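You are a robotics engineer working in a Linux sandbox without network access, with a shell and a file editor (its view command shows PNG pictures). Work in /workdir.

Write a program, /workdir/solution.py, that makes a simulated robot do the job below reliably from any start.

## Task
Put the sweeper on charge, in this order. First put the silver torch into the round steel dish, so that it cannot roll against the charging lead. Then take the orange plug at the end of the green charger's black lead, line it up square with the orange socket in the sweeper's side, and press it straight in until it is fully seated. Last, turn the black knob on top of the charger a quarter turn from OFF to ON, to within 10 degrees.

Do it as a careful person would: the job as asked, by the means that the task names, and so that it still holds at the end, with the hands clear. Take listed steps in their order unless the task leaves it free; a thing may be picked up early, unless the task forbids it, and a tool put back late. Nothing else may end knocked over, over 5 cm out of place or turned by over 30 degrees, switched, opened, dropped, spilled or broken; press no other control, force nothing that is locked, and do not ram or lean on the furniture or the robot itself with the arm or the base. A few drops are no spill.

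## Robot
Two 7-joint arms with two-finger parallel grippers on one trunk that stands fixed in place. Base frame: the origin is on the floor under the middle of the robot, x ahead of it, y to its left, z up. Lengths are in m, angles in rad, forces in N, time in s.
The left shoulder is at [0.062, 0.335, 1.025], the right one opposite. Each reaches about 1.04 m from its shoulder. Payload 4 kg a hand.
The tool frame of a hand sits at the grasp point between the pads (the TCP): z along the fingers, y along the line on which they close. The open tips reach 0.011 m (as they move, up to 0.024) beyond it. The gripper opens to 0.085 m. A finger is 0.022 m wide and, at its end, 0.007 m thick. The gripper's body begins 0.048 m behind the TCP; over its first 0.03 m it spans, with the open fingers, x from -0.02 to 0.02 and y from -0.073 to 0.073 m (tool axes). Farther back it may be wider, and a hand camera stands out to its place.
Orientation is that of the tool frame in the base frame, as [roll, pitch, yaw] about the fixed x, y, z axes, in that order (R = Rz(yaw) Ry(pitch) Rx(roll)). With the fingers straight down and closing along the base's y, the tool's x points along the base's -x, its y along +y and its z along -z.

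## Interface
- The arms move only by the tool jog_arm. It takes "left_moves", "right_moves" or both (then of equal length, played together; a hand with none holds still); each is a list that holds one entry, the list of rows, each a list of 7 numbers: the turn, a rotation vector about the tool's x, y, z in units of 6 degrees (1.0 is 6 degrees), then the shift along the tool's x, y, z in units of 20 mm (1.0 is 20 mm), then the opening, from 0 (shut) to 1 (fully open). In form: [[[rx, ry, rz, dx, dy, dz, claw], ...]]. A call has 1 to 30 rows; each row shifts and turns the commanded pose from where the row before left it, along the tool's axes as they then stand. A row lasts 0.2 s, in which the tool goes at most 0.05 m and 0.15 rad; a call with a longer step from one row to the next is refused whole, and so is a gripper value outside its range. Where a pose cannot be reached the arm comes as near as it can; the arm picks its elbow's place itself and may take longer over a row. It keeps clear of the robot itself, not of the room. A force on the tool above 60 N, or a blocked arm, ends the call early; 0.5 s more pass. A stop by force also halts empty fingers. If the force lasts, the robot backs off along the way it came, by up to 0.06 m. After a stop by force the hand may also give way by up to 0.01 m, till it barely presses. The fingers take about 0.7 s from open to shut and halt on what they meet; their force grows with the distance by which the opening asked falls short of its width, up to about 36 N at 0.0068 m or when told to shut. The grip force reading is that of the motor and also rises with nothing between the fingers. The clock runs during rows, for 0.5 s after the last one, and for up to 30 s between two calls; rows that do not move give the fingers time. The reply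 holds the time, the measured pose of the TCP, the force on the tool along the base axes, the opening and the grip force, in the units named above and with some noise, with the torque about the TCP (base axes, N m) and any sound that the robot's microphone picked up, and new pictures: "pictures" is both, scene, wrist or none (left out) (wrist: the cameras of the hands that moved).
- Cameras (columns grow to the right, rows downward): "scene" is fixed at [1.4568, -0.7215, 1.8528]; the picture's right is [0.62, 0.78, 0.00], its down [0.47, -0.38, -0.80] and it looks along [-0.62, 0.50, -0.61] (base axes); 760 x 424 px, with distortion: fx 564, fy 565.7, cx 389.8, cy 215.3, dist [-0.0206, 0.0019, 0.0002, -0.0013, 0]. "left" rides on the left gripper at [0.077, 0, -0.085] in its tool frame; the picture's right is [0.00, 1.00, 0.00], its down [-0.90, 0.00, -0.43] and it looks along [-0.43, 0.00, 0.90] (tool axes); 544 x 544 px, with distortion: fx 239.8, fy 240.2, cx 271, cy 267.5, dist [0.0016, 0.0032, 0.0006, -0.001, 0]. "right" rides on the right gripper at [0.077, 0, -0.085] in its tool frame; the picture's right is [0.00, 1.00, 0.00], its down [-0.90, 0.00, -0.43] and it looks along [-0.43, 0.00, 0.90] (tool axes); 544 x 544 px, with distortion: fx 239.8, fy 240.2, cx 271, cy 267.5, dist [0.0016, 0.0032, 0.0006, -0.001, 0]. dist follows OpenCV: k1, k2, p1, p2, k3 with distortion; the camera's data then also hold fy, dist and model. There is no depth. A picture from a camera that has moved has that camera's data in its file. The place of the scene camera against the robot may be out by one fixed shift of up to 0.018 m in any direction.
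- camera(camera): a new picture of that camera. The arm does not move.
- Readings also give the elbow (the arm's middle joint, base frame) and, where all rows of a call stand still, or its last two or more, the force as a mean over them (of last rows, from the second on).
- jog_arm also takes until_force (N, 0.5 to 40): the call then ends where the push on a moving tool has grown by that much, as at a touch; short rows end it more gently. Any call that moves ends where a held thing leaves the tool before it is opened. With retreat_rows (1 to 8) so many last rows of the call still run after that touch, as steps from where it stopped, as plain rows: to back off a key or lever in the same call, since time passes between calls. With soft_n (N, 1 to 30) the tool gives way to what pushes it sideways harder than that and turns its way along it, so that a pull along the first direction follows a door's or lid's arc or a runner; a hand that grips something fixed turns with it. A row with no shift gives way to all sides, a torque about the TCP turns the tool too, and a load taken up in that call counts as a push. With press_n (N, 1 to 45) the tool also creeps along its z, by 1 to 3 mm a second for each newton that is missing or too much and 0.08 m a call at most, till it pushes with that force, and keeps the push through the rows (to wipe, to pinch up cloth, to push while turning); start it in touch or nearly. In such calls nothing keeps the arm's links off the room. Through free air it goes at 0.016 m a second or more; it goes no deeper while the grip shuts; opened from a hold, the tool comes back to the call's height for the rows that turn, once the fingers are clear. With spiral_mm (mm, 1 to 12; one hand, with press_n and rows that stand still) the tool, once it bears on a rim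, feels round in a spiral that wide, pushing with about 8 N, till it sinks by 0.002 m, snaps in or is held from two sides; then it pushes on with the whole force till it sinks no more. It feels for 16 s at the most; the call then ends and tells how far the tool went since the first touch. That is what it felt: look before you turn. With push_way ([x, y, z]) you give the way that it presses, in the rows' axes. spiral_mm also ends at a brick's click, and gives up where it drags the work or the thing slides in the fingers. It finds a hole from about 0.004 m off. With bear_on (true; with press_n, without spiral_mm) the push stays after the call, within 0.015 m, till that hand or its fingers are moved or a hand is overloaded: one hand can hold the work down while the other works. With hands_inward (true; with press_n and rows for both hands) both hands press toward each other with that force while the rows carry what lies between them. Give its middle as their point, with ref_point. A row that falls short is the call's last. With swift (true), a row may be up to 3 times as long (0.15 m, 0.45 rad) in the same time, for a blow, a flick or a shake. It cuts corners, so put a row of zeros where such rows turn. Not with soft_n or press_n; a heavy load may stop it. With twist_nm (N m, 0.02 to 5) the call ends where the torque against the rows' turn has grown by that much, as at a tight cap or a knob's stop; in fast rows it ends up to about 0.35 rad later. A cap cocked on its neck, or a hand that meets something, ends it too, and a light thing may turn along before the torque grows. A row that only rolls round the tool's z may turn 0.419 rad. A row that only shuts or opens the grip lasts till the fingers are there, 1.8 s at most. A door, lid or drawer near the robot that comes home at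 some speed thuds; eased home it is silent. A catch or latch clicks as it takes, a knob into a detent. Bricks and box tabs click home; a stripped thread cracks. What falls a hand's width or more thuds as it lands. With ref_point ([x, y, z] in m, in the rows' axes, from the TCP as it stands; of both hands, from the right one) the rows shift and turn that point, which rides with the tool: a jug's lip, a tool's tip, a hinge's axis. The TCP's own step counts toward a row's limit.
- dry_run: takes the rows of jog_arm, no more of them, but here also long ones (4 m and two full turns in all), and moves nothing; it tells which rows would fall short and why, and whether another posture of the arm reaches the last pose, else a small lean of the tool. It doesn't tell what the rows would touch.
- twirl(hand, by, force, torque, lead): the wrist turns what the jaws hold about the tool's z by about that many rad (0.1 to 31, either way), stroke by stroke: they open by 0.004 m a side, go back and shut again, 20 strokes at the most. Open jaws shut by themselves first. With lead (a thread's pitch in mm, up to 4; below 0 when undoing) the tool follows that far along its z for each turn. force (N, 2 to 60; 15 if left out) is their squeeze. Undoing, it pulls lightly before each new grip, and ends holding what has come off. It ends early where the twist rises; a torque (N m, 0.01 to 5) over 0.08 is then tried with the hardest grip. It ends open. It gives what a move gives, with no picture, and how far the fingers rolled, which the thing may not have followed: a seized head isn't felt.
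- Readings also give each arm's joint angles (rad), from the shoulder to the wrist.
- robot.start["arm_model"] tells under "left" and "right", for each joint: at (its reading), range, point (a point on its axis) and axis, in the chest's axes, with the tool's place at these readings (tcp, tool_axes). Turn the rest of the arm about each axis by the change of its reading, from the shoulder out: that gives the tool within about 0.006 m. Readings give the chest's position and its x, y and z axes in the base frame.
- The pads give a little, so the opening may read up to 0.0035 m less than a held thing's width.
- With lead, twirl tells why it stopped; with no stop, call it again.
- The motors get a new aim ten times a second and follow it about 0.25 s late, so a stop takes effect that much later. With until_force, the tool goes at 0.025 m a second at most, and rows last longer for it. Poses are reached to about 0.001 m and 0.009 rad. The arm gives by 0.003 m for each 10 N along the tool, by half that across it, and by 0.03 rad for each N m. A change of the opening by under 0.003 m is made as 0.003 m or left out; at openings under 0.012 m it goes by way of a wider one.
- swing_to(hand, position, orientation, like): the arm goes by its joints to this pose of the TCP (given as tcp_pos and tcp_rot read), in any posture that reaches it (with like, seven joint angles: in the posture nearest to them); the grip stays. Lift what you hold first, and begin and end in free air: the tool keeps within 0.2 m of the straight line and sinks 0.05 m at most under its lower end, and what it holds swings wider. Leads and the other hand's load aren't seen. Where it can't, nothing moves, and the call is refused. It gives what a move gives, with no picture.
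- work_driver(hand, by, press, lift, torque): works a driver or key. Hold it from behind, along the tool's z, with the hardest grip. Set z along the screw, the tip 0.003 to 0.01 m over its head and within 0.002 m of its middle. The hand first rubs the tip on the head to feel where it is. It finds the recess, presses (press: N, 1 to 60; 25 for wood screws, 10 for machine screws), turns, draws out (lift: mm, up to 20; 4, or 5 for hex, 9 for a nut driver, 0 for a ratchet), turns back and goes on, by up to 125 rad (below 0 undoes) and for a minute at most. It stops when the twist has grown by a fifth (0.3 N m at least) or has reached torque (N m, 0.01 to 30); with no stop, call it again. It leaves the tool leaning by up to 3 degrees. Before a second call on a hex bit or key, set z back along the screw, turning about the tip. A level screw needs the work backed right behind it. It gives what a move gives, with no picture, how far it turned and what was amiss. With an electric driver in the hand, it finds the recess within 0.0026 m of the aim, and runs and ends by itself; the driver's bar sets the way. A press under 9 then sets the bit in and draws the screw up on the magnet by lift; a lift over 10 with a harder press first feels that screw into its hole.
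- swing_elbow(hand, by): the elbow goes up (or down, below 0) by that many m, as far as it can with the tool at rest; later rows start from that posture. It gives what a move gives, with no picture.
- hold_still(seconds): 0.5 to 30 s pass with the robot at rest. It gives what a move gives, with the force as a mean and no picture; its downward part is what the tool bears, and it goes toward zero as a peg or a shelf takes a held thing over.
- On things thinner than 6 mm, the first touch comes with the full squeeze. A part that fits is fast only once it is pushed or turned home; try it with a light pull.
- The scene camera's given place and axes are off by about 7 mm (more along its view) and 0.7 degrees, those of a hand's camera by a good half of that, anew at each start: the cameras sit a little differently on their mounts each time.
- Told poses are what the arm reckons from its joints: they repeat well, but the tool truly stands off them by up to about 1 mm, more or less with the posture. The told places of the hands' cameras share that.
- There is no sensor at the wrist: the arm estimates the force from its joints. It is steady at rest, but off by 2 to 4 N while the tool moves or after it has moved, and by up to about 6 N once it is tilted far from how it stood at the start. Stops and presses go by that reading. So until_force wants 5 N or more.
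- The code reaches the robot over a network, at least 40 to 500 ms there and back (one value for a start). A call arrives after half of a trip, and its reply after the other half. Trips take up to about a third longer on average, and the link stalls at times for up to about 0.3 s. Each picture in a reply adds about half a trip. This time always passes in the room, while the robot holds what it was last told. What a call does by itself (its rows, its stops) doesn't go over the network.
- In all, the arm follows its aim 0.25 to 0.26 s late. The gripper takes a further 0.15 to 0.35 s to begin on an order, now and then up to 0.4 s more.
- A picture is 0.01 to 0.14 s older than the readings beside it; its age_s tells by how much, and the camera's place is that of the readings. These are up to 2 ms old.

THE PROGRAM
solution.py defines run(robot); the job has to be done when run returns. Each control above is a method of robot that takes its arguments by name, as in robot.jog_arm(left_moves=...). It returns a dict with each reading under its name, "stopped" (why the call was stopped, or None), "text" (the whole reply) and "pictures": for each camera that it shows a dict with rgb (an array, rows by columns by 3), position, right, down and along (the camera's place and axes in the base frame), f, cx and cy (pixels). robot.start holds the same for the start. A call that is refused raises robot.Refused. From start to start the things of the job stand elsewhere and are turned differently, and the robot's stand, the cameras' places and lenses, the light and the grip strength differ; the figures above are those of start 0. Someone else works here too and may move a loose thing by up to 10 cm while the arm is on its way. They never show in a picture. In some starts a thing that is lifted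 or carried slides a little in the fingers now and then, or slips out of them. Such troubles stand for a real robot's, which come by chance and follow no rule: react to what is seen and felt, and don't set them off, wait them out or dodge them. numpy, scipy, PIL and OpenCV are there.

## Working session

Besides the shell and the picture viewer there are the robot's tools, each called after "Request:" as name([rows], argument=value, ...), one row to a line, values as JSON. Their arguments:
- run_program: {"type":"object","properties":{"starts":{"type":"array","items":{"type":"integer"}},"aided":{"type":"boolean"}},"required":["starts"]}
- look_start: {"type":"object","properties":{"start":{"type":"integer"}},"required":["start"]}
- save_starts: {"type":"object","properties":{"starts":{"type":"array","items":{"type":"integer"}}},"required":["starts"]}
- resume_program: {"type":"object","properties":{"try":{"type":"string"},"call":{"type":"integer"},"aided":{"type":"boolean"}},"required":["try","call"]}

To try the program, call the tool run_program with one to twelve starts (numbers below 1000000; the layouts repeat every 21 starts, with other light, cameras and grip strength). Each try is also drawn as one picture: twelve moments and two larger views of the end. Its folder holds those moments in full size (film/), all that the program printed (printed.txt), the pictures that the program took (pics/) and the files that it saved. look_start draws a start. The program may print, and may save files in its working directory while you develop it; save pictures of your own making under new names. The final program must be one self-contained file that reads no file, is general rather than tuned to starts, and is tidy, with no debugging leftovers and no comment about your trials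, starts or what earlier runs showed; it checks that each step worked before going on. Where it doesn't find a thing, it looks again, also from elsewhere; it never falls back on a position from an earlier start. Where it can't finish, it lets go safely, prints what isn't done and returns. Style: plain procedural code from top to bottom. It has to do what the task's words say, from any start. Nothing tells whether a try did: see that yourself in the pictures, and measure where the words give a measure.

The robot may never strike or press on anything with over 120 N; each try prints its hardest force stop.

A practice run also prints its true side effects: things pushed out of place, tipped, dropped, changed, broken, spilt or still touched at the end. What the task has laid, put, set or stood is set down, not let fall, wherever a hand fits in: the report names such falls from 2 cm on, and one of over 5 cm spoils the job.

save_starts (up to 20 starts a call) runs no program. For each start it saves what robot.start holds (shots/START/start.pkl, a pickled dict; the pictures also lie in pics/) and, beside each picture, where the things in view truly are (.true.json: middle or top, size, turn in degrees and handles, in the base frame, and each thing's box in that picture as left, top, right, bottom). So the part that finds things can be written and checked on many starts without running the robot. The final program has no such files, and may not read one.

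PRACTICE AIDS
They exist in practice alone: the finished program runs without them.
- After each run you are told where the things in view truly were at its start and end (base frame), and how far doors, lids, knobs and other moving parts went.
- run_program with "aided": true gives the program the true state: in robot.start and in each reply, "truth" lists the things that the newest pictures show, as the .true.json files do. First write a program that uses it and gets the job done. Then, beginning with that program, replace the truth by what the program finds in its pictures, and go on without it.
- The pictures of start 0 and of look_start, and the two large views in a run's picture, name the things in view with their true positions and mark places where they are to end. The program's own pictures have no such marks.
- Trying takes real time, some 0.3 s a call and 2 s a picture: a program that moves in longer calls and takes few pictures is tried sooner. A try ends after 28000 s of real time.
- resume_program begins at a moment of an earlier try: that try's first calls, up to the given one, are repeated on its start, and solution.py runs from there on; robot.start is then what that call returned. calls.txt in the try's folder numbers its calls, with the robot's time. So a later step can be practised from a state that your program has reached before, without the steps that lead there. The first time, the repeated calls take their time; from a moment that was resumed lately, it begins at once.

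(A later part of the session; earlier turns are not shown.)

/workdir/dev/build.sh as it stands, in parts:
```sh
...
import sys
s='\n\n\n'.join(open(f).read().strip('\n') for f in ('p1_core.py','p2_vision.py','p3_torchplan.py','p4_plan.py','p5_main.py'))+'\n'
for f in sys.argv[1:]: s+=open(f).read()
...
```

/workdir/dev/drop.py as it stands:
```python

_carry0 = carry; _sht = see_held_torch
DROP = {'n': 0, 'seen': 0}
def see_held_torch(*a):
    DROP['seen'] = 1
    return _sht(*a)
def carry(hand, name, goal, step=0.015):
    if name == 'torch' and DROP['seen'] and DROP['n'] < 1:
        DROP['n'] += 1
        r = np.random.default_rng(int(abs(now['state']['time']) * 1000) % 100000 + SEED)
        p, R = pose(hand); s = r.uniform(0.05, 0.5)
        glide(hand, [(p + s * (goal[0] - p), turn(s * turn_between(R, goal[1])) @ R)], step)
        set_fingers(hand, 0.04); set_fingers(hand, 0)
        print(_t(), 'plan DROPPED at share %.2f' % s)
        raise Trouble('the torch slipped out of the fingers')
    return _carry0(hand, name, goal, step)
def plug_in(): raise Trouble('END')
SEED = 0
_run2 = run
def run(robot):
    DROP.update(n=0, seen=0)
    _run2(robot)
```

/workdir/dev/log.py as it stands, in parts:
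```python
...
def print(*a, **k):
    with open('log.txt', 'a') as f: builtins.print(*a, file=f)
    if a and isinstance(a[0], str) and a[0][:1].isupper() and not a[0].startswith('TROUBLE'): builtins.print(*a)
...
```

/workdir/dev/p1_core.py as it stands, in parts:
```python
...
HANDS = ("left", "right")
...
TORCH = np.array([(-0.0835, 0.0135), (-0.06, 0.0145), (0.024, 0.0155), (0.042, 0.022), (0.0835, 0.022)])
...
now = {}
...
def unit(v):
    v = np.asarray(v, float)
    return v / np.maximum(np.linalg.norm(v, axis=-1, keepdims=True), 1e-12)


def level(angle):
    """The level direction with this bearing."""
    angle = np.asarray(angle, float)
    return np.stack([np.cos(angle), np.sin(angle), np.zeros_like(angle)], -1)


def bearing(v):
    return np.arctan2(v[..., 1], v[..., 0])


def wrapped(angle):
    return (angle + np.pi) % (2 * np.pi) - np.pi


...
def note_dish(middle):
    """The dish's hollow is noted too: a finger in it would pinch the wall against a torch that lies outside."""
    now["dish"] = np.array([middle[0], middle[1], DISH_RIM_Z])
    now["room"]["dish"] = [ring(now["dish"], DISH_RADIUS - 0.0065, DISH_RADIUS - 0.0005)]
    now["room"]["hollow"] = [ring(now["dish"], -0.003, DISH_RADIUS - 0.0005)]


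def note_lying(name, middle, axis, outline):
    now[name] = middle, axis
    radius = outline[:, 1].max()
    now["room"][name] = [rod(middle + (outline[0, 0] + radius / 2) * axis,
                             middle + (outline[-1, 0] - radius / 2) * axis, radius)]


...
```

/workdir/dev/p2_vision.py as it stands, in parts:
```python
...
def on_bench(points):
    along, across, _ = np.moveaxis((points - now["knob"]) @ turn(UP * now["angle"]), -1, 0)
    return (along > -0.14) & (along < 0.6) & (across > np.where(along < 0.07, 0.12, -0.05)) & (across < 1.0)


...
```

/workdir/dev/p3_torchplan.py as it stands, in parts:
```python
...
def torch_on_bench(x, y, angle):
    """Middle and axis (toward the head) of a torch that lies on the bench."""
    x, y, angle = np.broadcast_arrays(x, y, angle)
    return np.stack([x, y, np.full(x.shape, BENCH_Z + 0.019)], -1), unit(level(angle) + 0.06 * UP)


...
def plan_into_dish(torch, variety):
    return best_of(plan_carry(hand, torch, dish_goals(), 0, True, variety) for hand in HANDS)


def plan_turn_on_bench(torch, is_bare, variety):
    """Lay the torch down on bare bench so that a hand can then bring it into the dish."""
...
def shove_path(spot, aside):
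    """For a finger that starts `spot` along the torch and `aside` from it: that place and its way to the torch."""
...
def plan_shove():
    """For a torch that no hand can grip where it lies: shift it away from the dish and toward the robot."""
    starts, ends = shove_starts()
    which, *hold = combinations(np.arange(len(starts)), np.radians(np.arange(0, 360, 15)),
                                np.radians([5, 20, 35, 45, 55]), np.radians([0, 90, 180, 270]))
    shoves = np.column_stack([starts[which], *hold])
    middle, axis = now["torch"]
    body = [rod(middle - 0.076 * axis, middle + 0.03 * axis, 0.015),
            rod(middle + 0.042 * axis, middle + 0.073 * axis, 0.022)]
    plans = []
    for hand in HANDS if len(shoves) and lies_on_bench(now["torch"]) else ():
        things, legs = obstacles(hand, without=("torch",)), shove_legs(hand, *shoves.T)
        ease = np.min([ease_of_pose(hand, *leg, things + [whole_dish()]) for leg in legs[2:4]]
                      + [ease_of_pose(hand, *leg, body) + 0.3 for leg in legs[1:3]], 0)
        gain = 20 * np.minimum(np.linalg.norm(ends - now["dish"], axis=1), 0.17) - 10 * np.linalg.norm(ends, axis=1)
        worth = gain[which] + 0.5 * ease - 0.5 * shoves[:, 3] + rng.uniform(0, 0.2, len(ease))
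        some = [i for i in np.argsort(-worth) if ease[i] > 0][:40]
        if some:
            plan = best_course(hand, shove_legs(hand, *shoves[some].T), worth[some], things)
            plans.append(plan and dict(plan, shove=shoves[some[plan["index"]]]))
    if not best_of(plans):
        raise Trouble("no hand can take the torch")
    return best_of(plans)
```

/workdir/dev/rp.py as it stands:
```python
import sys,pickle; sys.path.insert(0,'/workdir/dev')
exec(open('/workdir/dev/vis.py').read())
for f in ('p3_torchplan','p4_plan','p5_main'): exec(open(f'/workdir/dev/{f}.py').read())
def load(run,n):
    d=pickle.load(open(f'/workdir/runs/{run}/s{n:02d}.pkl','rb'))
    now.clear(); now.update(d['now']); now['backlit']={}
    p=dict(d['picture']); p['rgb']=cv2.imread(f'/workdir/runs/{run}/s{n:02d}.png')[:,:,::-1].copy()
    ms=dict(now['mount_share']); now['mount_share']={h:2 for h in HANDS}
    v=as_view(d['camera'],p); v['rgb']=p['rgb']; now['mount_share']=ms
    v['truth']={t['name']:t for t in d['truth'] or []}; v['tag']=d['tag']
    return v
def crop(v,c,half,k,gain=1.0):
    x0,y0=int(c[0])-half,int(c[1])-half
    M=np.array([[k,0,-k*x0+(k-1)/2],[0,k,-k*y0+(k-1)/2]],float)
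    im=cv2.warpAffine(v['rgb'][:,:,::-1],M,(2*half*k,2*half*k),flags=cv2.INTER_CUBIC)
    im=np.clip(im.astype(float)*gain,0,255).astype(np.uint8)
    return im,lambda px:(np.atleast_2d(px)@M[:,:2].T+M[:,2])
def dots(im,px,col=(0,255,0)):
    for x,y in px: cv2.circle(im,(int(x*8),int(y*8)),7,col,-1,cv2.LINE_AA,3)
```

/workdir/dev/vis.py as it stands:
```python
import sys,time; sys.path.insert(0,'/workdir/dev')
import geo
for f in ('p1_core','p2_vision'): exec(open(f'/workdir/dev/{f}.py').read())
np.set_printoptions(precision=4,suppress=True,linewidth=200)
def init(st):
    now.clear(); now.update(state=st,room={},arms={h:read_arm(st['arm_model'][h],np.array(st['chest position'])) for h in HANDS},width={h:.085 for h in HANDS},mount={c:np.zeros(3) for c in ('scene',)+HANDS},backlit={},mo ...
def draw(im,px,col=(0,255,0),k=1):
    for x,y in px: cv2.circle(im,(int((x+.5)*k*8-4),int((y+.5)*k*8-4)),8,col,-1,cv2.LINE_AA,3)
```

```bash
cd /workdir; cat > /tmp/t29.py <<'EOF'
exec(open('/workdir/dev/rp.py').read())
import sys,re,time,glob,os
runs={}
for d in sorted(glob.glob('/workdir/runs/0[123]*')):
    if os.path.exists(d+'/s01.pkl') and int(d.split('/')[-1][:3])>=15: runs[int(d.split('start')[-1])%21]=d.split('/')[-1]
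for lay in sorted(runs)[int(sys.argv[1])::2]:
    r=np.random.default_rng(lay)
    v=load(runs[lay],1); note_dish(now['dish']); t0=time.time(); res=[]
    for h in HANDS: now['state'][h+'_joint angles']=now['home'][h]
    m0=now['torch'][0]; y0=bearing(now['torch'][1]); bad=[]
    while len(res)<8:
        m=m0+r.uniform(0.05,0.095)*level(bearing(m0)+r.uniform(-1.3,1.3)); yaw=y0+r.uniform(-0.44,0.44)
        sp=np.linspace(-.083,.083,40); rad=np.interp(sp,*TORCH.T)
        if (np.linalg.norm((m+sp[:,None]*level(yaw)-now['dish'])[:,:2],axis=1)-rad).min()<0.085: continue
        s=''; m1=m.copy()
        for it in range(4):
            note_lying('torch',*torch_on_bench(m[0],m[1],yaw),TORCH)
            p=plan_into_dish(now['torch'],0); k='D'
            if not p or p['score']<-.6:
                q=plan_turn_on_bench(now['torch'],lambda pl:on_bench(pl),0)
                if q: p,k=q,'T'
            if not p:
                try:
                    p=plan_shove(); k='a' if p['shove'][1]==0 else 's'
                    m=m+0.05*unit(shove_path(*p['shove'][:2])[1])
                except Trouble: k='-'
            s+=k
            if k in 'DT-': break
        res.append(s)
        if k in '-as': bad.append('(%.2f,%.2f,%.0f; r%.2f)'%(*m1[:2],np.degrees(wrapped(yaw)),min(np.linalg.norm((m1-now['arms'][h]['point'][1])[:2]) for h in HANDS)))
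    print(lay,np.round(m0[:2],2),' '.join(res),' '.join(bad),flush=True)
EOF
(OMP_NUM_THREADS=1 python3 /tmp/t29.py 0 > /tmp/a.txt 2>&1 &); OMP_NUM_THREADS=1 timeout 560 python3 /tmp/t29.py 1 > /tmp/b.txt 2>&1; sleep 15; cat /tmp/a.txt /tmp/b.txt | sort -n
```

```text
0 [ 0.9  -0.15] sT T D sT T D aaaa - (0.97,-0.19,-76; r0.92) (0.98,-0.16,-67; r0.94)
1 [ 0.86 -0.1 ] T T D D D D D D 
2 [0.67 0.49] D D D D D D D D 
3 [ 0.88 -0.17] D D D D D D D D 
4 [ 0.83 -0.13] T D sD T D T D D 
5 [ 0.81 -0.15] T T D T T T T T 
6 [0.76 0.57] D D D D D D D D 
7 [ 0.83 -0.14] T T T T T T D T 
8 [ 0.9  -0.11] aaaa sT T T T asa- T - (0.96,-0.14,117; r0.92) (0.95,-0.13,126; r0.91) (0.96,-0.09,135; r0.93)
9 [ 0.85 -0.11] T T T T T T T T 
10 [0.75 0.45] D D D D D D D D 
11 [ 0.84 -0.15] T T T T T T D D 
12 [ 0.86 -0.14] D D D D D D sD D 
13 [ 0.86 -0.19] D D D D T D D D 
14 [ 0.91 -0.14] T D T T asT D T T 
15 [ 0.87 -0.19] T D D T D D T D 
16 [ 0.84 -0.09] D D D D T D D D 
17 [ 0.88 -0.1 ] D D D D D D D D 
18 [0.72 0.47] D D D D D D D D 
19 [ 0.89 -0.17] T T aaaa sT asT aaa- T D (0.96,-0.20,-73; r0.92) (0.98,-0.18,-61; r0.93)
20 [ 0.85 -0.17] D D D D D T D D 
```

```bash
cd /workdir/dev
python3 - <<'PY'
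s=open('p3_torchplan.py').read()
s=s.replace("np.radians([5, 20, 35, 45, 55])","np.radians([10, 25, 37, 47, 55, 62])")
s=s.replace("gain = 20 * np.minimum(np.linalg.norm(ends - now[\"dish\"], axis=1), 0.17) - 10 * np.linalg.norm(ends, axis=1)","gain = 30 * (np.minimum(np.linalg.norm(ends - now[\"dish\"], axis=1), 0.16) - np.linalg.norm(ends, axis=1))")
open('p3_torchplan.py','w').write(s)
PY
cd /workdir; sed -e 's/for lay in sorted(runs)\[int(sys.argv\[1\])::2\]:/for lay in map(int,sys.argv[1:]):/; s/len(res)<8/len(res)<16/' /tmp/t29.py > /tmp/t30.py
(OMP_NUM_THREADS=1 python3 /tmp/t30.py 0 8 19 14 > /tmp/a.txt 2>&1 &); OMP_NUM_THREADS=1 timeout 560 python3 /tmp/t24.py 024_start43 017_start30 016_start14 017_start25 | cut -c1-150; sleep 45; cat /tmp/a.txt
```

```text
  none: -  side 17 t 0.059 gap 0.000 yaw 170 [ 0.98 -0.03] [ 0.98 -0.03]
024_start43 D sD T sD aT D - sD sT sT sD T T sT 3.8 s each
  none: -  side 33 t -0.049 gap 0.000 yaw 0 [ 1.02 -0.01] [ 1.02 -0.01]
  none: -  side 1 t 0.045 gap 0.005 yaw 148 [ 0.95 -0.03] [ 0.95 -0.03]
  none: aaaaa  side -48 t -0.007 gap 0.000 yaw 99 [0.88 0.07] [0.88 0.12]
  none: -  side 51 t 0.019 gap 0.005 yaw -162 [ 1.01 -0.01] [ 1.01 -0.01]
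  none: -  side 59 t 0.006 gap 0.000 yaw -154 [1.01 0.  ] [1.01 0.  ]
017_start30 D - - sD asD T T aaaaa asD sD - D sD - 2.6 s each
  none: -  side 7 t -0.021 gap 0.000 yaw -5 [ 0.95 -0.07] [ 0.95 -0.07]
  none: -  side 56 t -0.042 gap 0.000 yaw 45 [ 1.02 -0.02] [ 1.02 -0.02]
  none: -  side 2 t 0.027 gap 0.000 yaw 170 [ 0.95 -0.08] [ 0.95 -0.08]
016_start14 T sD T - sD T sD sD sD - T sD sT - 3.5 s each
  none: -  side 47 t -0.047 gap 0.005 yaw -19 [ 1.   -0.15] [ 1.   -0.15]
017_start25 aaT T sT T T sD sT aT T D aT sD - sT 3.5 s each
0 [ 0.9  -0.15] sT T D sT T D sT - T sT T T T sT sT T (0.98,-0.16,-67; r0.94)
8 [ 0.9  -0.11] aaaa aT T T T aT T - sT T T D T T T aaaa (0.96,-0.14,117; r0.92) (0.96,-0.09,135; r0.93) (0.97,-0.12,119; r0.93)
19 [ 0.89 -0.17] T T sT sT sT asT T D sT sT sT D T - D sT (0.98,-0.16,-53; r0.94)
14 [ 0.91 -0.14] T D T T asT D T T D D D D T - D sT (0.99,-0.16,133; r0.94)
```

```bash
cd /workdir; ls dev; cat dev/build.sh; wc -l dev/p*.py; dev/build.sh; wc -l solution.py; grep -n "log\b\|debug\|drop.py" solution.py | head
```

```text
aid1.py
aid2.py
aid3.py
aidh.py
big13.png
big2.png
big7.png
big8.png
brief.sh
build.sh
calib.py
drop.py
ex1.py
ex2.py
exh.py
final_v1.py
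geo.py
inj.py
inj2.py
inj3.py
inj4.py
lib0.py
log.py
m1.png
m2.png
m3.png
mont.py
p1_core.py
p2_vision.py
p3_torchplan.py
p4_plan.py
p5_main.py
resume.sh
rp.py
simik.py
sum.sh
t_col.py
t_dish.py
t_f.py
t_fine.py
t_held.py
t_held2.py
t_held3.py
t_held4.py
t_held5.py
t_k.py
t_knob.py
t_m.py
t_mount.py
t_mount2.py
t_o.py
t_plugplan.py
t_survey.py
t_survey2.py
t_torchplan.py
tab.py
vis.py
#!/bin/bash
cd /workdir/dev
python3 - "$@" <<'PY'
import sys
s='\n\n\n'.join(open(f).read().strip('\n') for f in ('p1_core.py','p2_vision.py','p3_torchplan.py','p4_plan.py','p5_main.py'))+'\n'
for f in sys.argv[1:]: s+=open(f).read()
open('../solution.py','w').write(s)
PY
python3 -m py_compile ../solution.py && rm -rf ../__pycache__; wc -l ../solution.py
  497 dev/p1_core.py
  546 dev/p2_vision.py
  253 dev/p3_torchplan.py
   72 dev/p4_plan.py
  451 dev/p5_main.py
 1819 total
1827 ../solution.py
1827 solution.py
569:    warm, yellow = np.log(red / green), np.log(green / blue)
```

```bash
cd /workdir; cat dev/p1_core.py
```

```text
"""Put the sweeper on charge: torch into the dish, plug into the socket, knob to ON."""
import cv2
import numpy as np
from scipy import ndimage
from scipy.spatial.transform import Rotation

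HANDS = ("left", "right")
UP = np.array([0.0, 0.0, 1.0])

# Sizes of the things (m). An outline lists (place along the axis, radius).
BENCH_Z = 0.90
CHARGER_TOP_Z = 1.0
KNOB_TOP_Z = 1.0245
DISH_RADIUS, DISH_RIM_Z, DISH_FLOOR_Z = 0.075, 0.942, 0.911
SOCKET_RIM_Z = 0.871
TORCH = np.array([(-0.0835, 0.0135), (-0.06, 0.0145), (0.024, 0.0155), (0.042, 0.022), (0.0835, 0.022)])
PLUG = np.array([(-0.045, 0.0078), (-0.0249, 0.0181), (0.0166, 0.0181), (0.0171, 0.0176),
                 (0.0172, 0.0142), (0.045, 0.0142)])
SOCKET = np.array([(-0.0314, 0.0211), (-0.0029, 0.0211), (0.0, 0.0184)])
BORE = (-0.0018, 0.0162)
KNOB_FOOT = np.array([(0.0, 0.016), (0.006, 0.016)])
SEAT_DEPTH = 0.025
TORCH_BALANCE = 0.01
WRIST_TO_TCP = 0.3095

# Where along its axis the plug is held, and how far the pads reach past that axis (m).
PLUG_SPOT, PLUG_BITE = -0.015, 0.0135

# How far from ON the knob's pointer may be left.
KNOB_SLACK = np.radians(6)

# All that is known during one run: the robot, its last readings and what was found.
now = {}
rng = np.random.default_rng(1)


class Trouble(Exception):
    """A step did not work."""


# ---------------------------------------------------------------- geometry

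def unit(v):
    v = np.asarray(v, float)
    return v / np.maximum(np.linalg.norm(v, axis=-1, keepdims=True), 1e-12)


def level(angle):
    """The level direction with this bearing."""
    angle = np.asarray(angle, float)
    return np.stack([np.cos(angle), np.sin(angle), np.zeros_like(angle)], -1)


def bearing(v):
    return np.arctan2(v[..., 1], v[..., 0])


def wrapped(angle):
    return (angle + np.pi) % (2 * np.pi) - np.pi


def tool_axes(z, x):
    """Rotation matrices with this z and with x as near to the given one as can be."""
    z, x = np.broadcast_arrays(unit(z), np.asarray(x, float))
    x = unit(x - z * np.sum(x * z, -1, keepdims=True))
    return np.stack([x, np.cross(z, x), z], -1)


def turn(vector):
    return Rotation.from_rotvec(vector).as_matrix()


def applied(rots, vectors):
    """Each vector turned by its own rotation matrix."""
    return np.einsum("...ij,...j->...i", rots, vectors)


def turn_between(start, end):
    """The rotation vector, in base axes, that takes one orientation to another."""
    return Rotation.from_matrix(end @ np.swapaxes(start, -1, -2)).as_rotvec()


def combinations(*lists):
    return [g.ravel() for g in np.meshgrid(*lists, indexing="ij")]


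# ---------------------------------------------------------------- the arms' kinematics

def read_arm(model, chest):
    axis = unit(model["axis"])
    low, high = np.array(model["range"]).T
    return {"at": np.array(model["at"]), "low": low, "high": high, "axis": axis,
            "skew": np.array([np.cross(np.eye(3), a) for a in axis]),
            "point": np.array(model["point"]) + chest, "tcp": np.array(model["tcp"]) + chest,
            "tool": tool_axes(model["tool_axes"][2], model["tool_axes"][0])}


def chain(hand, q):
    """Tool place, tool axes, joint places and joint axes for each row of joint angles."""
    arm = now["arms"][hand]
    change = np.atleast_2d(q) - arm["at"]
    rot, shift = np.eye(3)[None], np.zeros((len(change), 3))
    points, axes = np.empty((2, len(change), 7, 3))
    for i, skew in enumerate(arm["skew"]):
        points[:, i] = rot @ arm["point"][i] + shift
        axes[:, i] = rot @ arm["axis"][i]
        angle = change[:, i, None, None]
        rot = rot @ (np.eye(3) + np.sin(angle) * skew + (1 - np.cos(angle)) * (skew @ skew))
        shift = points[:, i] - rot @ arm["point"][i]
    return rot @ arm["tcp"] + shift, rot @ arm["tool"], points, axes


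def solve(hand, q, place, rot, rounds):
    """Move the joints by least steps toward the tool poses; also gives the error left."""
    arm = now["arms"][hand]
    for k in range(rounds + 1):
        tcp, tool, points, axes = chain(hand, q)
        error = np.hstack([place - tcp, 0.3 * turn_between(tool, rot)])
        if k == rounds:
            return q, np.linalg.norm(error, axis=1)
        slope = np.concatenate([np.cross(axes, tcp[:, None] - points), 0.3 * axes], 2)
        square = np.swapaxes(slope, 1, 2) @ slope + 2e-4 * np.eye(6)
        step = (slope @ np.linalg.solve(square, error[..., None]))[..., 0]
        step *= np.minimum(1, 0.35 / (np.abs(step).max(1, keepdims=True) + 1e-9))
        q = np.clip(q + step, arm["low"], arm["high"])


def postures(hand, place, rot, each):
    """Several postures for every tool pose: the angles and the pose that each belongs to."""
    arm = now["arms"][hand]
    which = np.repeat(np.arange(len(place)), each)
    place, rot = place[which], rot[which]
    out = place - WRIST_TO_TCP * rot[:, :, 2] - arm["point"][1]
    facing = bearing(np.cross(arm["axis"][1], UP))
    q = rng.uniform([-0.5, 0.3, -0.7, 1.0, -2.4, -1.2, -2.6], [0.5, 0.9, 0.7, 1.8, 2.4, 1.6, 2.6], (len(which), 7))
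    q[:, 0] += wrapped(arm["at"][0] + (bearing(out) - facing) * arm["axis"][0, 2])
    q[::each] = joints(hand)
    q, _ = solve(hand, q, place, rot, 14)
    q[:, 4::2] = np.where(np.abs(q[:, 4::2]) >= arm["high"][4::2], -0.95 * q[:, 4::2], q[:, 4::2])
    q, error = solve(hand, q, place, rot, 14)
    return q[error < 5e-4], which[error < 5e-4]


# ---------------------------------------------------------------- keeping clear

def finger_reach(width):
    """How far the finger tips stand beyond the TCP."""
    return 0.024 - 0.057 + np.sqrt(0.057 ** 2 - (width / 2 - 0.0065) ** 2)


def hand_balls(width):
    """Balls (x, y, z, radius) in the tool frame that cover the hand, margin included."""
    tip, half = finger_reach(width), width / 2
    balls = [(0, 0, -0.265, 0.058), (0, 0, -0.215, 0.054), (0, 0, -0.165, 0.052), (0, 0, -0.12, 0.047),
             (0, 0, -0.07, 0.027), (0.085, 0, -0.094, 0.033)]
    for side in (-1, 1):
        balls += [(0.06, side * 0.028, -0.148, 0.032), (-0.044, side * 0.008, -0.09, 0.023),
                  (0, side * (0.03 + 0.3 * width), -0.06, 0.024), (0, side * (half + 0.012), tip - 0.05, 0.021)]
        balls += [(x, side * (half + y), tip - z, 0.002)
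                  for x in (-0.011, 0.011) for y, z in ((0.007, 0), (0.008, 0.012), (0.009, 0.025))]
    return np.array(balls)


def hand_in_room(place, rot, balls):
    return place[:, None] + balls[:, :3] @ np.swapaxes(rot, 1, 2)


def link_balls(points):
    """Balls along upper arm and forearm: their middles and radii, margin included."""
    upper, fore = np.linspace(0.3, 1, 6)[:, None], np.linspace(0.2, 1, 5)[:, None]
    middles = np.concatenate([points[:, 1, None] * (1 - upper) + points[:, 3, None] * upper,
                              points[:, 3, None] * (1 - fore) + points[:, 5, None] * fore], 1)
    return middles, np.array([0.06, 0.06, 0.06, 0.06, 0.068, 0.075, 0.066, 0.058, 0.056, 0.058, 0.064])


def block(origin, angle, low, high):
    """An upright box, given by two corners in a frame with this origin and bearing."""
    rot, low, high = turn(UP * angle), np.array(low), np.array(high)
    return "block", np.array([origin[0], origin[1], 0]) + rot @ (low + high) / 2, rot, (high - low) / 2


def rod(start, end, radius):
    return "rod", np.asarray(start, float), np.asarray(end, float), radius


def ring(top, inner, outer):
    """An upright tube with a rounded edge, given by the middle of its top and two radii."""
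    return "ring", top - 0.003 * UP, (inner + 0.003, outer - 0.003), 0.003


def distance_to(thing, points):
    kind, middle, other, size = thing
    d = points - middle
    if kind == "block":
        d = np.abs(d @ other) - size
        return np.linalg.norm(np.maximum(d, 0), axis=-1) + np.minimum(d.max(-1), 0)
    if kind == "rod":
        along = other - middle
        share = np.clip(d @ along / (along @ along), 0, 1)
        return np.linalg.norm(d - share[..., None] * along, axis=-1) - size
    out = np.hypot(d[..., 0], d[..., 1])
    return np.hypot(out - np.clip(out, *other), np.maximum(d[..., 2], 0)) - size


def obstacles(hand, without=(), parked=True):
    """The robot's own parts and all that is known of the room, but for the things named."""
    other = HANDS[hand == "left"]
    tcp, tool, points, _ = (x[0] for x in chain(other, now["home"][other] if parked else joints(other)))
    own = now["arms"][hand]["point"]
    things = [block((0, 0), 0, (-0.12, -0.46, 0.8), (0.18, 0.46, 0.9)), rod((0, 0, 0.9), (0, 0, 1.9), 0.05),
              rod((0, 0, 1.6), (0, 0, 1.9), 0.12), rod(own[0], own[1], 0.05), rod(points[0], points[1], 0.06),
              rod(points[1], points[3], 0.07), rod(points[3], points[5], 0.07),
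              rod(points[5], tcp - 0.04 * tool[:, 2], 0.09)]
    for name, parts in now["room"].items():
        if name not in without:
            things += parts
    return things


def gaps(middles, radii, things):
    return np.min([distance_to(thing, middles) for thing in things], 0) - radii


def ease_of_gaps(gap, radii):
    """1 with room to spare, 0 at the margin, below 0 in touch. Finger tips may come close."""
    return np.minimum(gap / np.where(radii > 0.01, 0.025, 0.002), 1).min(-1)


def ease_of_posture(hand, q, width, things):
    arm = now["arms"][hand]
    tcp, tool, points, _ = chain(hand, q)
    balls = hand_balls(width)
    links, link_radii = link_balls(points)
    radii = np.concatenate([link_radii, balls[:, 3]])
    gap = gaps(np.concatenate([links, hand_in_room(tcp, tool, balls)], 1), radii, things)
    travel_left = np.minimum(q - arm["low"], arm["high"] - q).min(1)
    return np.minimum(ease_of_gaps(gap, radii), (travel_left - 0.04) / 0.25)


def ease_of_pose(hand, place, rot, width, things):
    """A quick rating of tool poses, by the wrist's distance and the hand's room alone."""
    stretch = np.linalg.norm(place - WRIST_TO_TCP * rot[:, :, 2] - now["arms"][hand]["point"][1], axis=1)
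    ease = np.minimum(np.minimum((0.729 - stretch) / 0.025, (stretch - 0.26) / 0.04), 1)
    balls, near = hand_balls(width), ease > 0
    if near.any():
        gap = gaps(hand_in_room(place[near], rot[near], balls), balls[:, 3], things)
        ease[near] = np.minimum(ease[near], ease_of_gaps(gap, balls[:, 3]))
    return ease


def rehearse(hand, q, legs, things):
    """Play straight moves (place, rot, width) from each posture; gives their ease and end postures."""
    q = np.array(q, ndmin=2)
    ease = np.ones(len(q))
    for place, rot, width in legs:
        start, tool, _, _ = chain(hand, q)
        shift, twist = place - start, turn_between(tool, rot)
        steps = int(max(np.linalg.norm(shift, axis=1).max() / 0.02, np.linalg.norm(twist, axis=1).max() / 0.08)) + 1
        for share in np.arange(1, steps + 1) / steps:
            live = ease > -2
            if not live.any():
                return ease, q
            goal = start[live] + share * shift[live], turn(share * twist[live]) @ tool[live]
            after, error = solve(hand, q[live], *goal, 3)
            smooth = (0.45 - np.abs(after - q[live]).max(1)) / 0.2
            ease[live] = np.min([ease[live], ease_of_posture(hand, after, width, things),
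                                 smooth, (0.002 - error) / 0.001], 0)
            q[live] = after
    return ease, q


def best_from_here(hand, legs, worth, things):
    """Of several courses, each a row in every leg, the poses of the best that begins in the present posture."""
    ease, _ = rehearse(hand, np.tile(joints(hand), (len(worth), 1)), legs, things)
    best = np.argmax(np.where(ease > -0.2, ease + worth, -np.inf))
    if ease[best] <= -0.2:
        raise Trouble("the %s arm has no free way from where it stands" % hand)
    return best, [(place[best], rot[best]) for place, rot, _ in legs]


def checked(hand, legs, without):
    """The poses of one course, once it is found free from the present posture."""
    legs = [(place[None], rot[None], width) for place, rot, width in legs]
    return best_from_here(hand, legs, np.zeros(1), obstacles(hand, without))[1]


def best_course(hand, legs, worth, things, each=12):
    """Of several courses, each a row in every leg, choose one and the posture to begin it in."""
    q, which = postures(hand, legs[0][0], legs[0][1], each)
    free = ease_of_posture(hand, q, legs[0][2], things) > 0
    q, which = q[free], which[free]
    if not len(q):
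        return None
    ease, _ = rehearse(hand, q, [(place[which], rot[which], width) for place, rot, width in legs], things)
    score = ease + worth[which] - 0.04 * np.abs(q - joints(hand)).max(1) - 0.08 * np.abs(q[:, 2])
    best = np.argmax(np.where(ease > 0, score, -np.inf))
    if ease[best] <= 0:
        return None
    return {"hand": hand, "q": q[best], "index": which[best], "score": score[best]}


def joint_route(hand, goal, things):
    """Postures that lead to the goal with free straight joint moves between them."""
    arm, start, width = now["arms"][hand], joints(hand), opening(hand)
    least = min(0.3, ease_of_posture(hand, np.array([start, goal]), width, things).min() - 0.05)

    def free(a, b):
        steps = np.linspace(a, b, int(np.abs(b - a).max() / 0.05) + 2)
        return ease_of_posture(hand, steps, width, things).min() >= least

    if free(start, goal):
        return [goal]
    upright = np.array([0, 0.1, 0, 1.1, 0, 1.5, 0])
    for spread in (0.15, 0.35, 0.7, 1.2):
        lifts = rng.uniform(0, 0.9, (150, 1)) * [0, 1, 1, 1, 0, 0.5, 0]
        vias = [end + lifts * (upright - end) + rng.normal(0, spread, (150, 7)) * [1, 0.5, 1, 0.5, 1, 1, 1]
                for end in (start, (start + goal) / 2, goal)]
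        vias = np.clip(np.vstack(vias), arm["low"] + 0.15, arm["high"] - 0.15)
        vias = vias[ease_of_posture(hand, vias, width, things) > 0.6]
        vias = vias[np.argsort(np.linalg.norm(vias - start, axis=1) + np.linalg.norm(vias - goal, axis=1))][:70]
        outward, inward = [], []
        for via in vias:
            from_start, to_goal = free(start, via), free(via, goal)
            if from_start and to_goal:
                return [via, goal]
            outward += [via] * int(from_start)
            inward += [via] * int(to_goal)
        for first in outward[:10]:
            for second in inward[:10]:
                if free(first, second):
                    return [first, second, goal]
    raise Trouble("no free way for the %s arm" % hand)


# ---------------------------------------------------------------- moving

def joints(hand):
    return np.array(now["state"][hand + "_joint angles"])


def opening(hand):
    return float(np.clip(now["state"][hand + "_width"], 0, 0.085))


def pose(hand):
    state = now["state"]
    return np.array(state[hand + "_tcp_pos"]), Rotation.from_euler("xyz", state[hand + "_tcp_rot"]).as_matrix()


def jog(hand, rows, **options):
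    """Send rows of (turn, shift) in tool axes with the opening last asked; tells why it stopped."""
    claw = now["width"][hand] / 0.085
    rows = [[*map(float, twist / np.radians(6)), *map(float, shift / 0.02), float(claw)] for twist, shift in rows]
    for first in range(0, len(rows), 30):
        try:
            now["state"] = now["robot"].jog_arm(**{hand + "_moves": [rows[first:first + 30]]}, **options)
        except now["robot"].Refused as refusal:
            raise Trouble("a move was refused: %s" % refusal)
        if now["state"]["stopped"]:
            return now["state"]["stopped"]
    return None


def rest(hand, count, **options):
    return jog(hand, [(np.zeros(3), np.zeros(3))] * count, **options)


def set_fingers(hand, width):
    now["width"][hand] = min(width, 0.085)
    rest(hand, 3)


def glide(hand, poses, step=0.025, **options):
    """Take the tool along straight lines through the poses; tells why it stopped early."""
    here, tool = pose(hand)
    rows = []
    for place, rot in poses:
        twist = tool.T @ turn_between(tool, rot)
        count = int(max(np.linalg.norm(place - here) / step, np.linalg.norm(twist) / min(0.1, 5 * step))) + 1
        rows += [(twist / count, (tool @ turn(twist * k / count)).T @ (place - here) / count) for k in range(count)]
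        here, tool = place, rot
    return jog(hand, rows, **options)


def go(hand, poses, step=0.025):
    """Glide through free air and check that the tool arrived."""
    stopped = glide(hand, poses, step)
    if stopped or np.linalg.norm(pose(hand)[0] - poses[-1][0]) > 0.006:
        raise Trouble("the %s hand fell short (%s)" % (hand, stopped))


def nudge(hand, shift, step, **options):
    """Shift the tool in a straight line, in base axes; tells why it stopped early."""
    place, rot = pose(hand)
    return glide(hand, [(place + shift, rot)], step, **options)


def heard(*sounds):
    noises = " ".join(line for line in now["state"]["text"].splitlines() if line.startswith("heard"))
    return any(sound in noises for sound in sounds)


def stands_in(hand, q):
    """Whether the arm is in this posture. Turns that cancel each other in the shoulder don't count."""
    tcp, _, points, _ = chain(hand, np.array([joints(hand), q]))
    apart = np.linalg.norm(np.vstack([tcp[0] - tcp[1], points[0] - points[1]]), axis=1).max()
    return apart < 0.06 and np.abs(joints(hand) - q)[3:].max() < 0.3


def swing_to(hand, q):
    place, rot, _, _ = chain(hand, q)
    now["state"] = now["robot"].swing_to(hand=hand, position=place[0].tolist(), like=q.tolist(),
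                                         orientation=Rotation.from_matrix(rot[0]).as_euler("xyz").tolist())
    return now["state"]["stopped"]


def swing(hand, start, goal):
    """Swing straight by the joints, in parts so short that the tool hardly sags; tells whether the arm kept to them."""
    heights = chain(hand, np.linspace(start, goal, 9))[0][:, 2]
    if np.abs(goal - start)[:6].max() < 1.1 and heights.min() > heights[[0, -1]].min() - 0.03:
        try:
            if swing_to(hand, goal):
                swing_to(hand, start)
                raise Trouble("the %s arm met something on its way" % hand)
            return stands_in(hand, goal)
        except now["robot"].Refused as refusal:
            if np.abs(goal - start).max() < 0.3:
                raise Trouble("a swing was refused: %s" % refusal)
    return swing(hand, start, (start + goal) / 2) and swing(hand, (start + goal) / 2, goal)


def travel(hand, goal):
    """Bring the arm into a posture, round all that is known."""
    for _ in range(3):
        route = [joints(hand)] + joint_route(hand, goal, obstacles(hand, parked=False))
        if all(swing(hand, start, end) for start, end in zip(route, route[1:])):
            return
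    if np.linalg.norm(pose(hand)[0] - chain(hand, goal)[0][0]) > 0.015:
        raise Trouble("the %s arm did not get where it was sent" % hand)


def park(hand):
    if not stands_in(hand, now["home"][hand]):
        travel(hand, now["home"][hand])


def begin(plan):
    """Bring the plan's hand, open, to its first pose, and the other one out of its way."""
    hand = plan["hand"]
    park(HANDS[hand == "left"])
    if opening(hand) < 0.084:
        set_fingers(hand, 0.085)
    travel(hand, plan["q"])
    return hand


# ---------------------------------------------------------------- the room

def note_charger(knob, angle):
    """The charger is screwed to a corner of the bench; tall things stand at that end."""
    now["knob"], now["angle"] = knob, angle
    now["room"]["bench"] = [block(knob, angle, (-0.15, -0.09, 0.6), (0.65, 1.15, BENCH_Z)),
                            block(knob, angle, (0.13, -0.09, BENCH_Z), (0.29, 0.14, 1.05)),
                            block(knob, angle, (-0.15, 0.85, BENCH_Z), (0.65, 1.15, 1.2))]
    now["room"]["charger"] = [block(knob, angle, (-0.14, -0.11, BENCH_Z), (0.05, 0.11, CHARGER_TOP_Z))]
    now["room"]["knob"] = [rod((*knob[:2], CHARGER_TOP_Z), (*knob[:2], 1.005), 0.02)]


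def note_socket(rim):
    """The socket stands off the sweeper's side, under the cab's door and its handle."""
    now["socket"], angle = rim, now["angle"]
    now["room"]["sweeper"] = [block(rim, angle, (-1.2, 0.047, 0), (0.18, 1.0, 1.2)),
                              block(rim, angle, (-1.2, 0.005, 1.13), (0.375, 1.0, 2.1)),
                              block(rim, angle, (-1.2, 0.005, 1.0), (-0.07, 1.0, 1.13)),
                              block(rim, angle, (-1.2, -0.07, 0), (-0.33, 1.0, 1.1)),
                              block(rim, angle, (0.32, -0.04, 1.24), (0.375, 0.01, 1.5))]
    now["room"]["socket"] = [block(rim, angle, (-0.026, -0.026, rim[2] - 0.04), (0.026, 0.05, rim[2]))]


def note_dish(middle):
    """The dish's hollow is noted too: a finger in it would pinch the wall against a torch that lies outside."""
    now["dish"] = np.array([middle[0], middle[1], DISH_RIM_Z])
    now["room"]["dish"] = [ring(now["dish"], DISH_RADIUS - 0.0065, DISH_RADIUS - 0.0005)]
    now["room"]["hollow"] = [ring(now["dish"], -0.003, DISH_RADIUS - 0.0005)]


def note_lying(name, middle, axis, outline):
    now[name] = middle, axis
    radius = outline[:, 1].max()
    now["room"][name] = [rod(middle + (outline[0, 0] + radius / 2) * axis,
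                             middle + (outline[-1, 0] - radius / 2) * axis, radius)]


def note_plugged_in():
    """The lead arches out of the plug and hangs over to the bench."""
    rim = now["socket"]
    now["room"]["plug"] = [block(rim, now["angle"], (-0.04, -0.3, rim[2] - 0.1), (0.25, 0.04, rim[2] + 0.115))]
```

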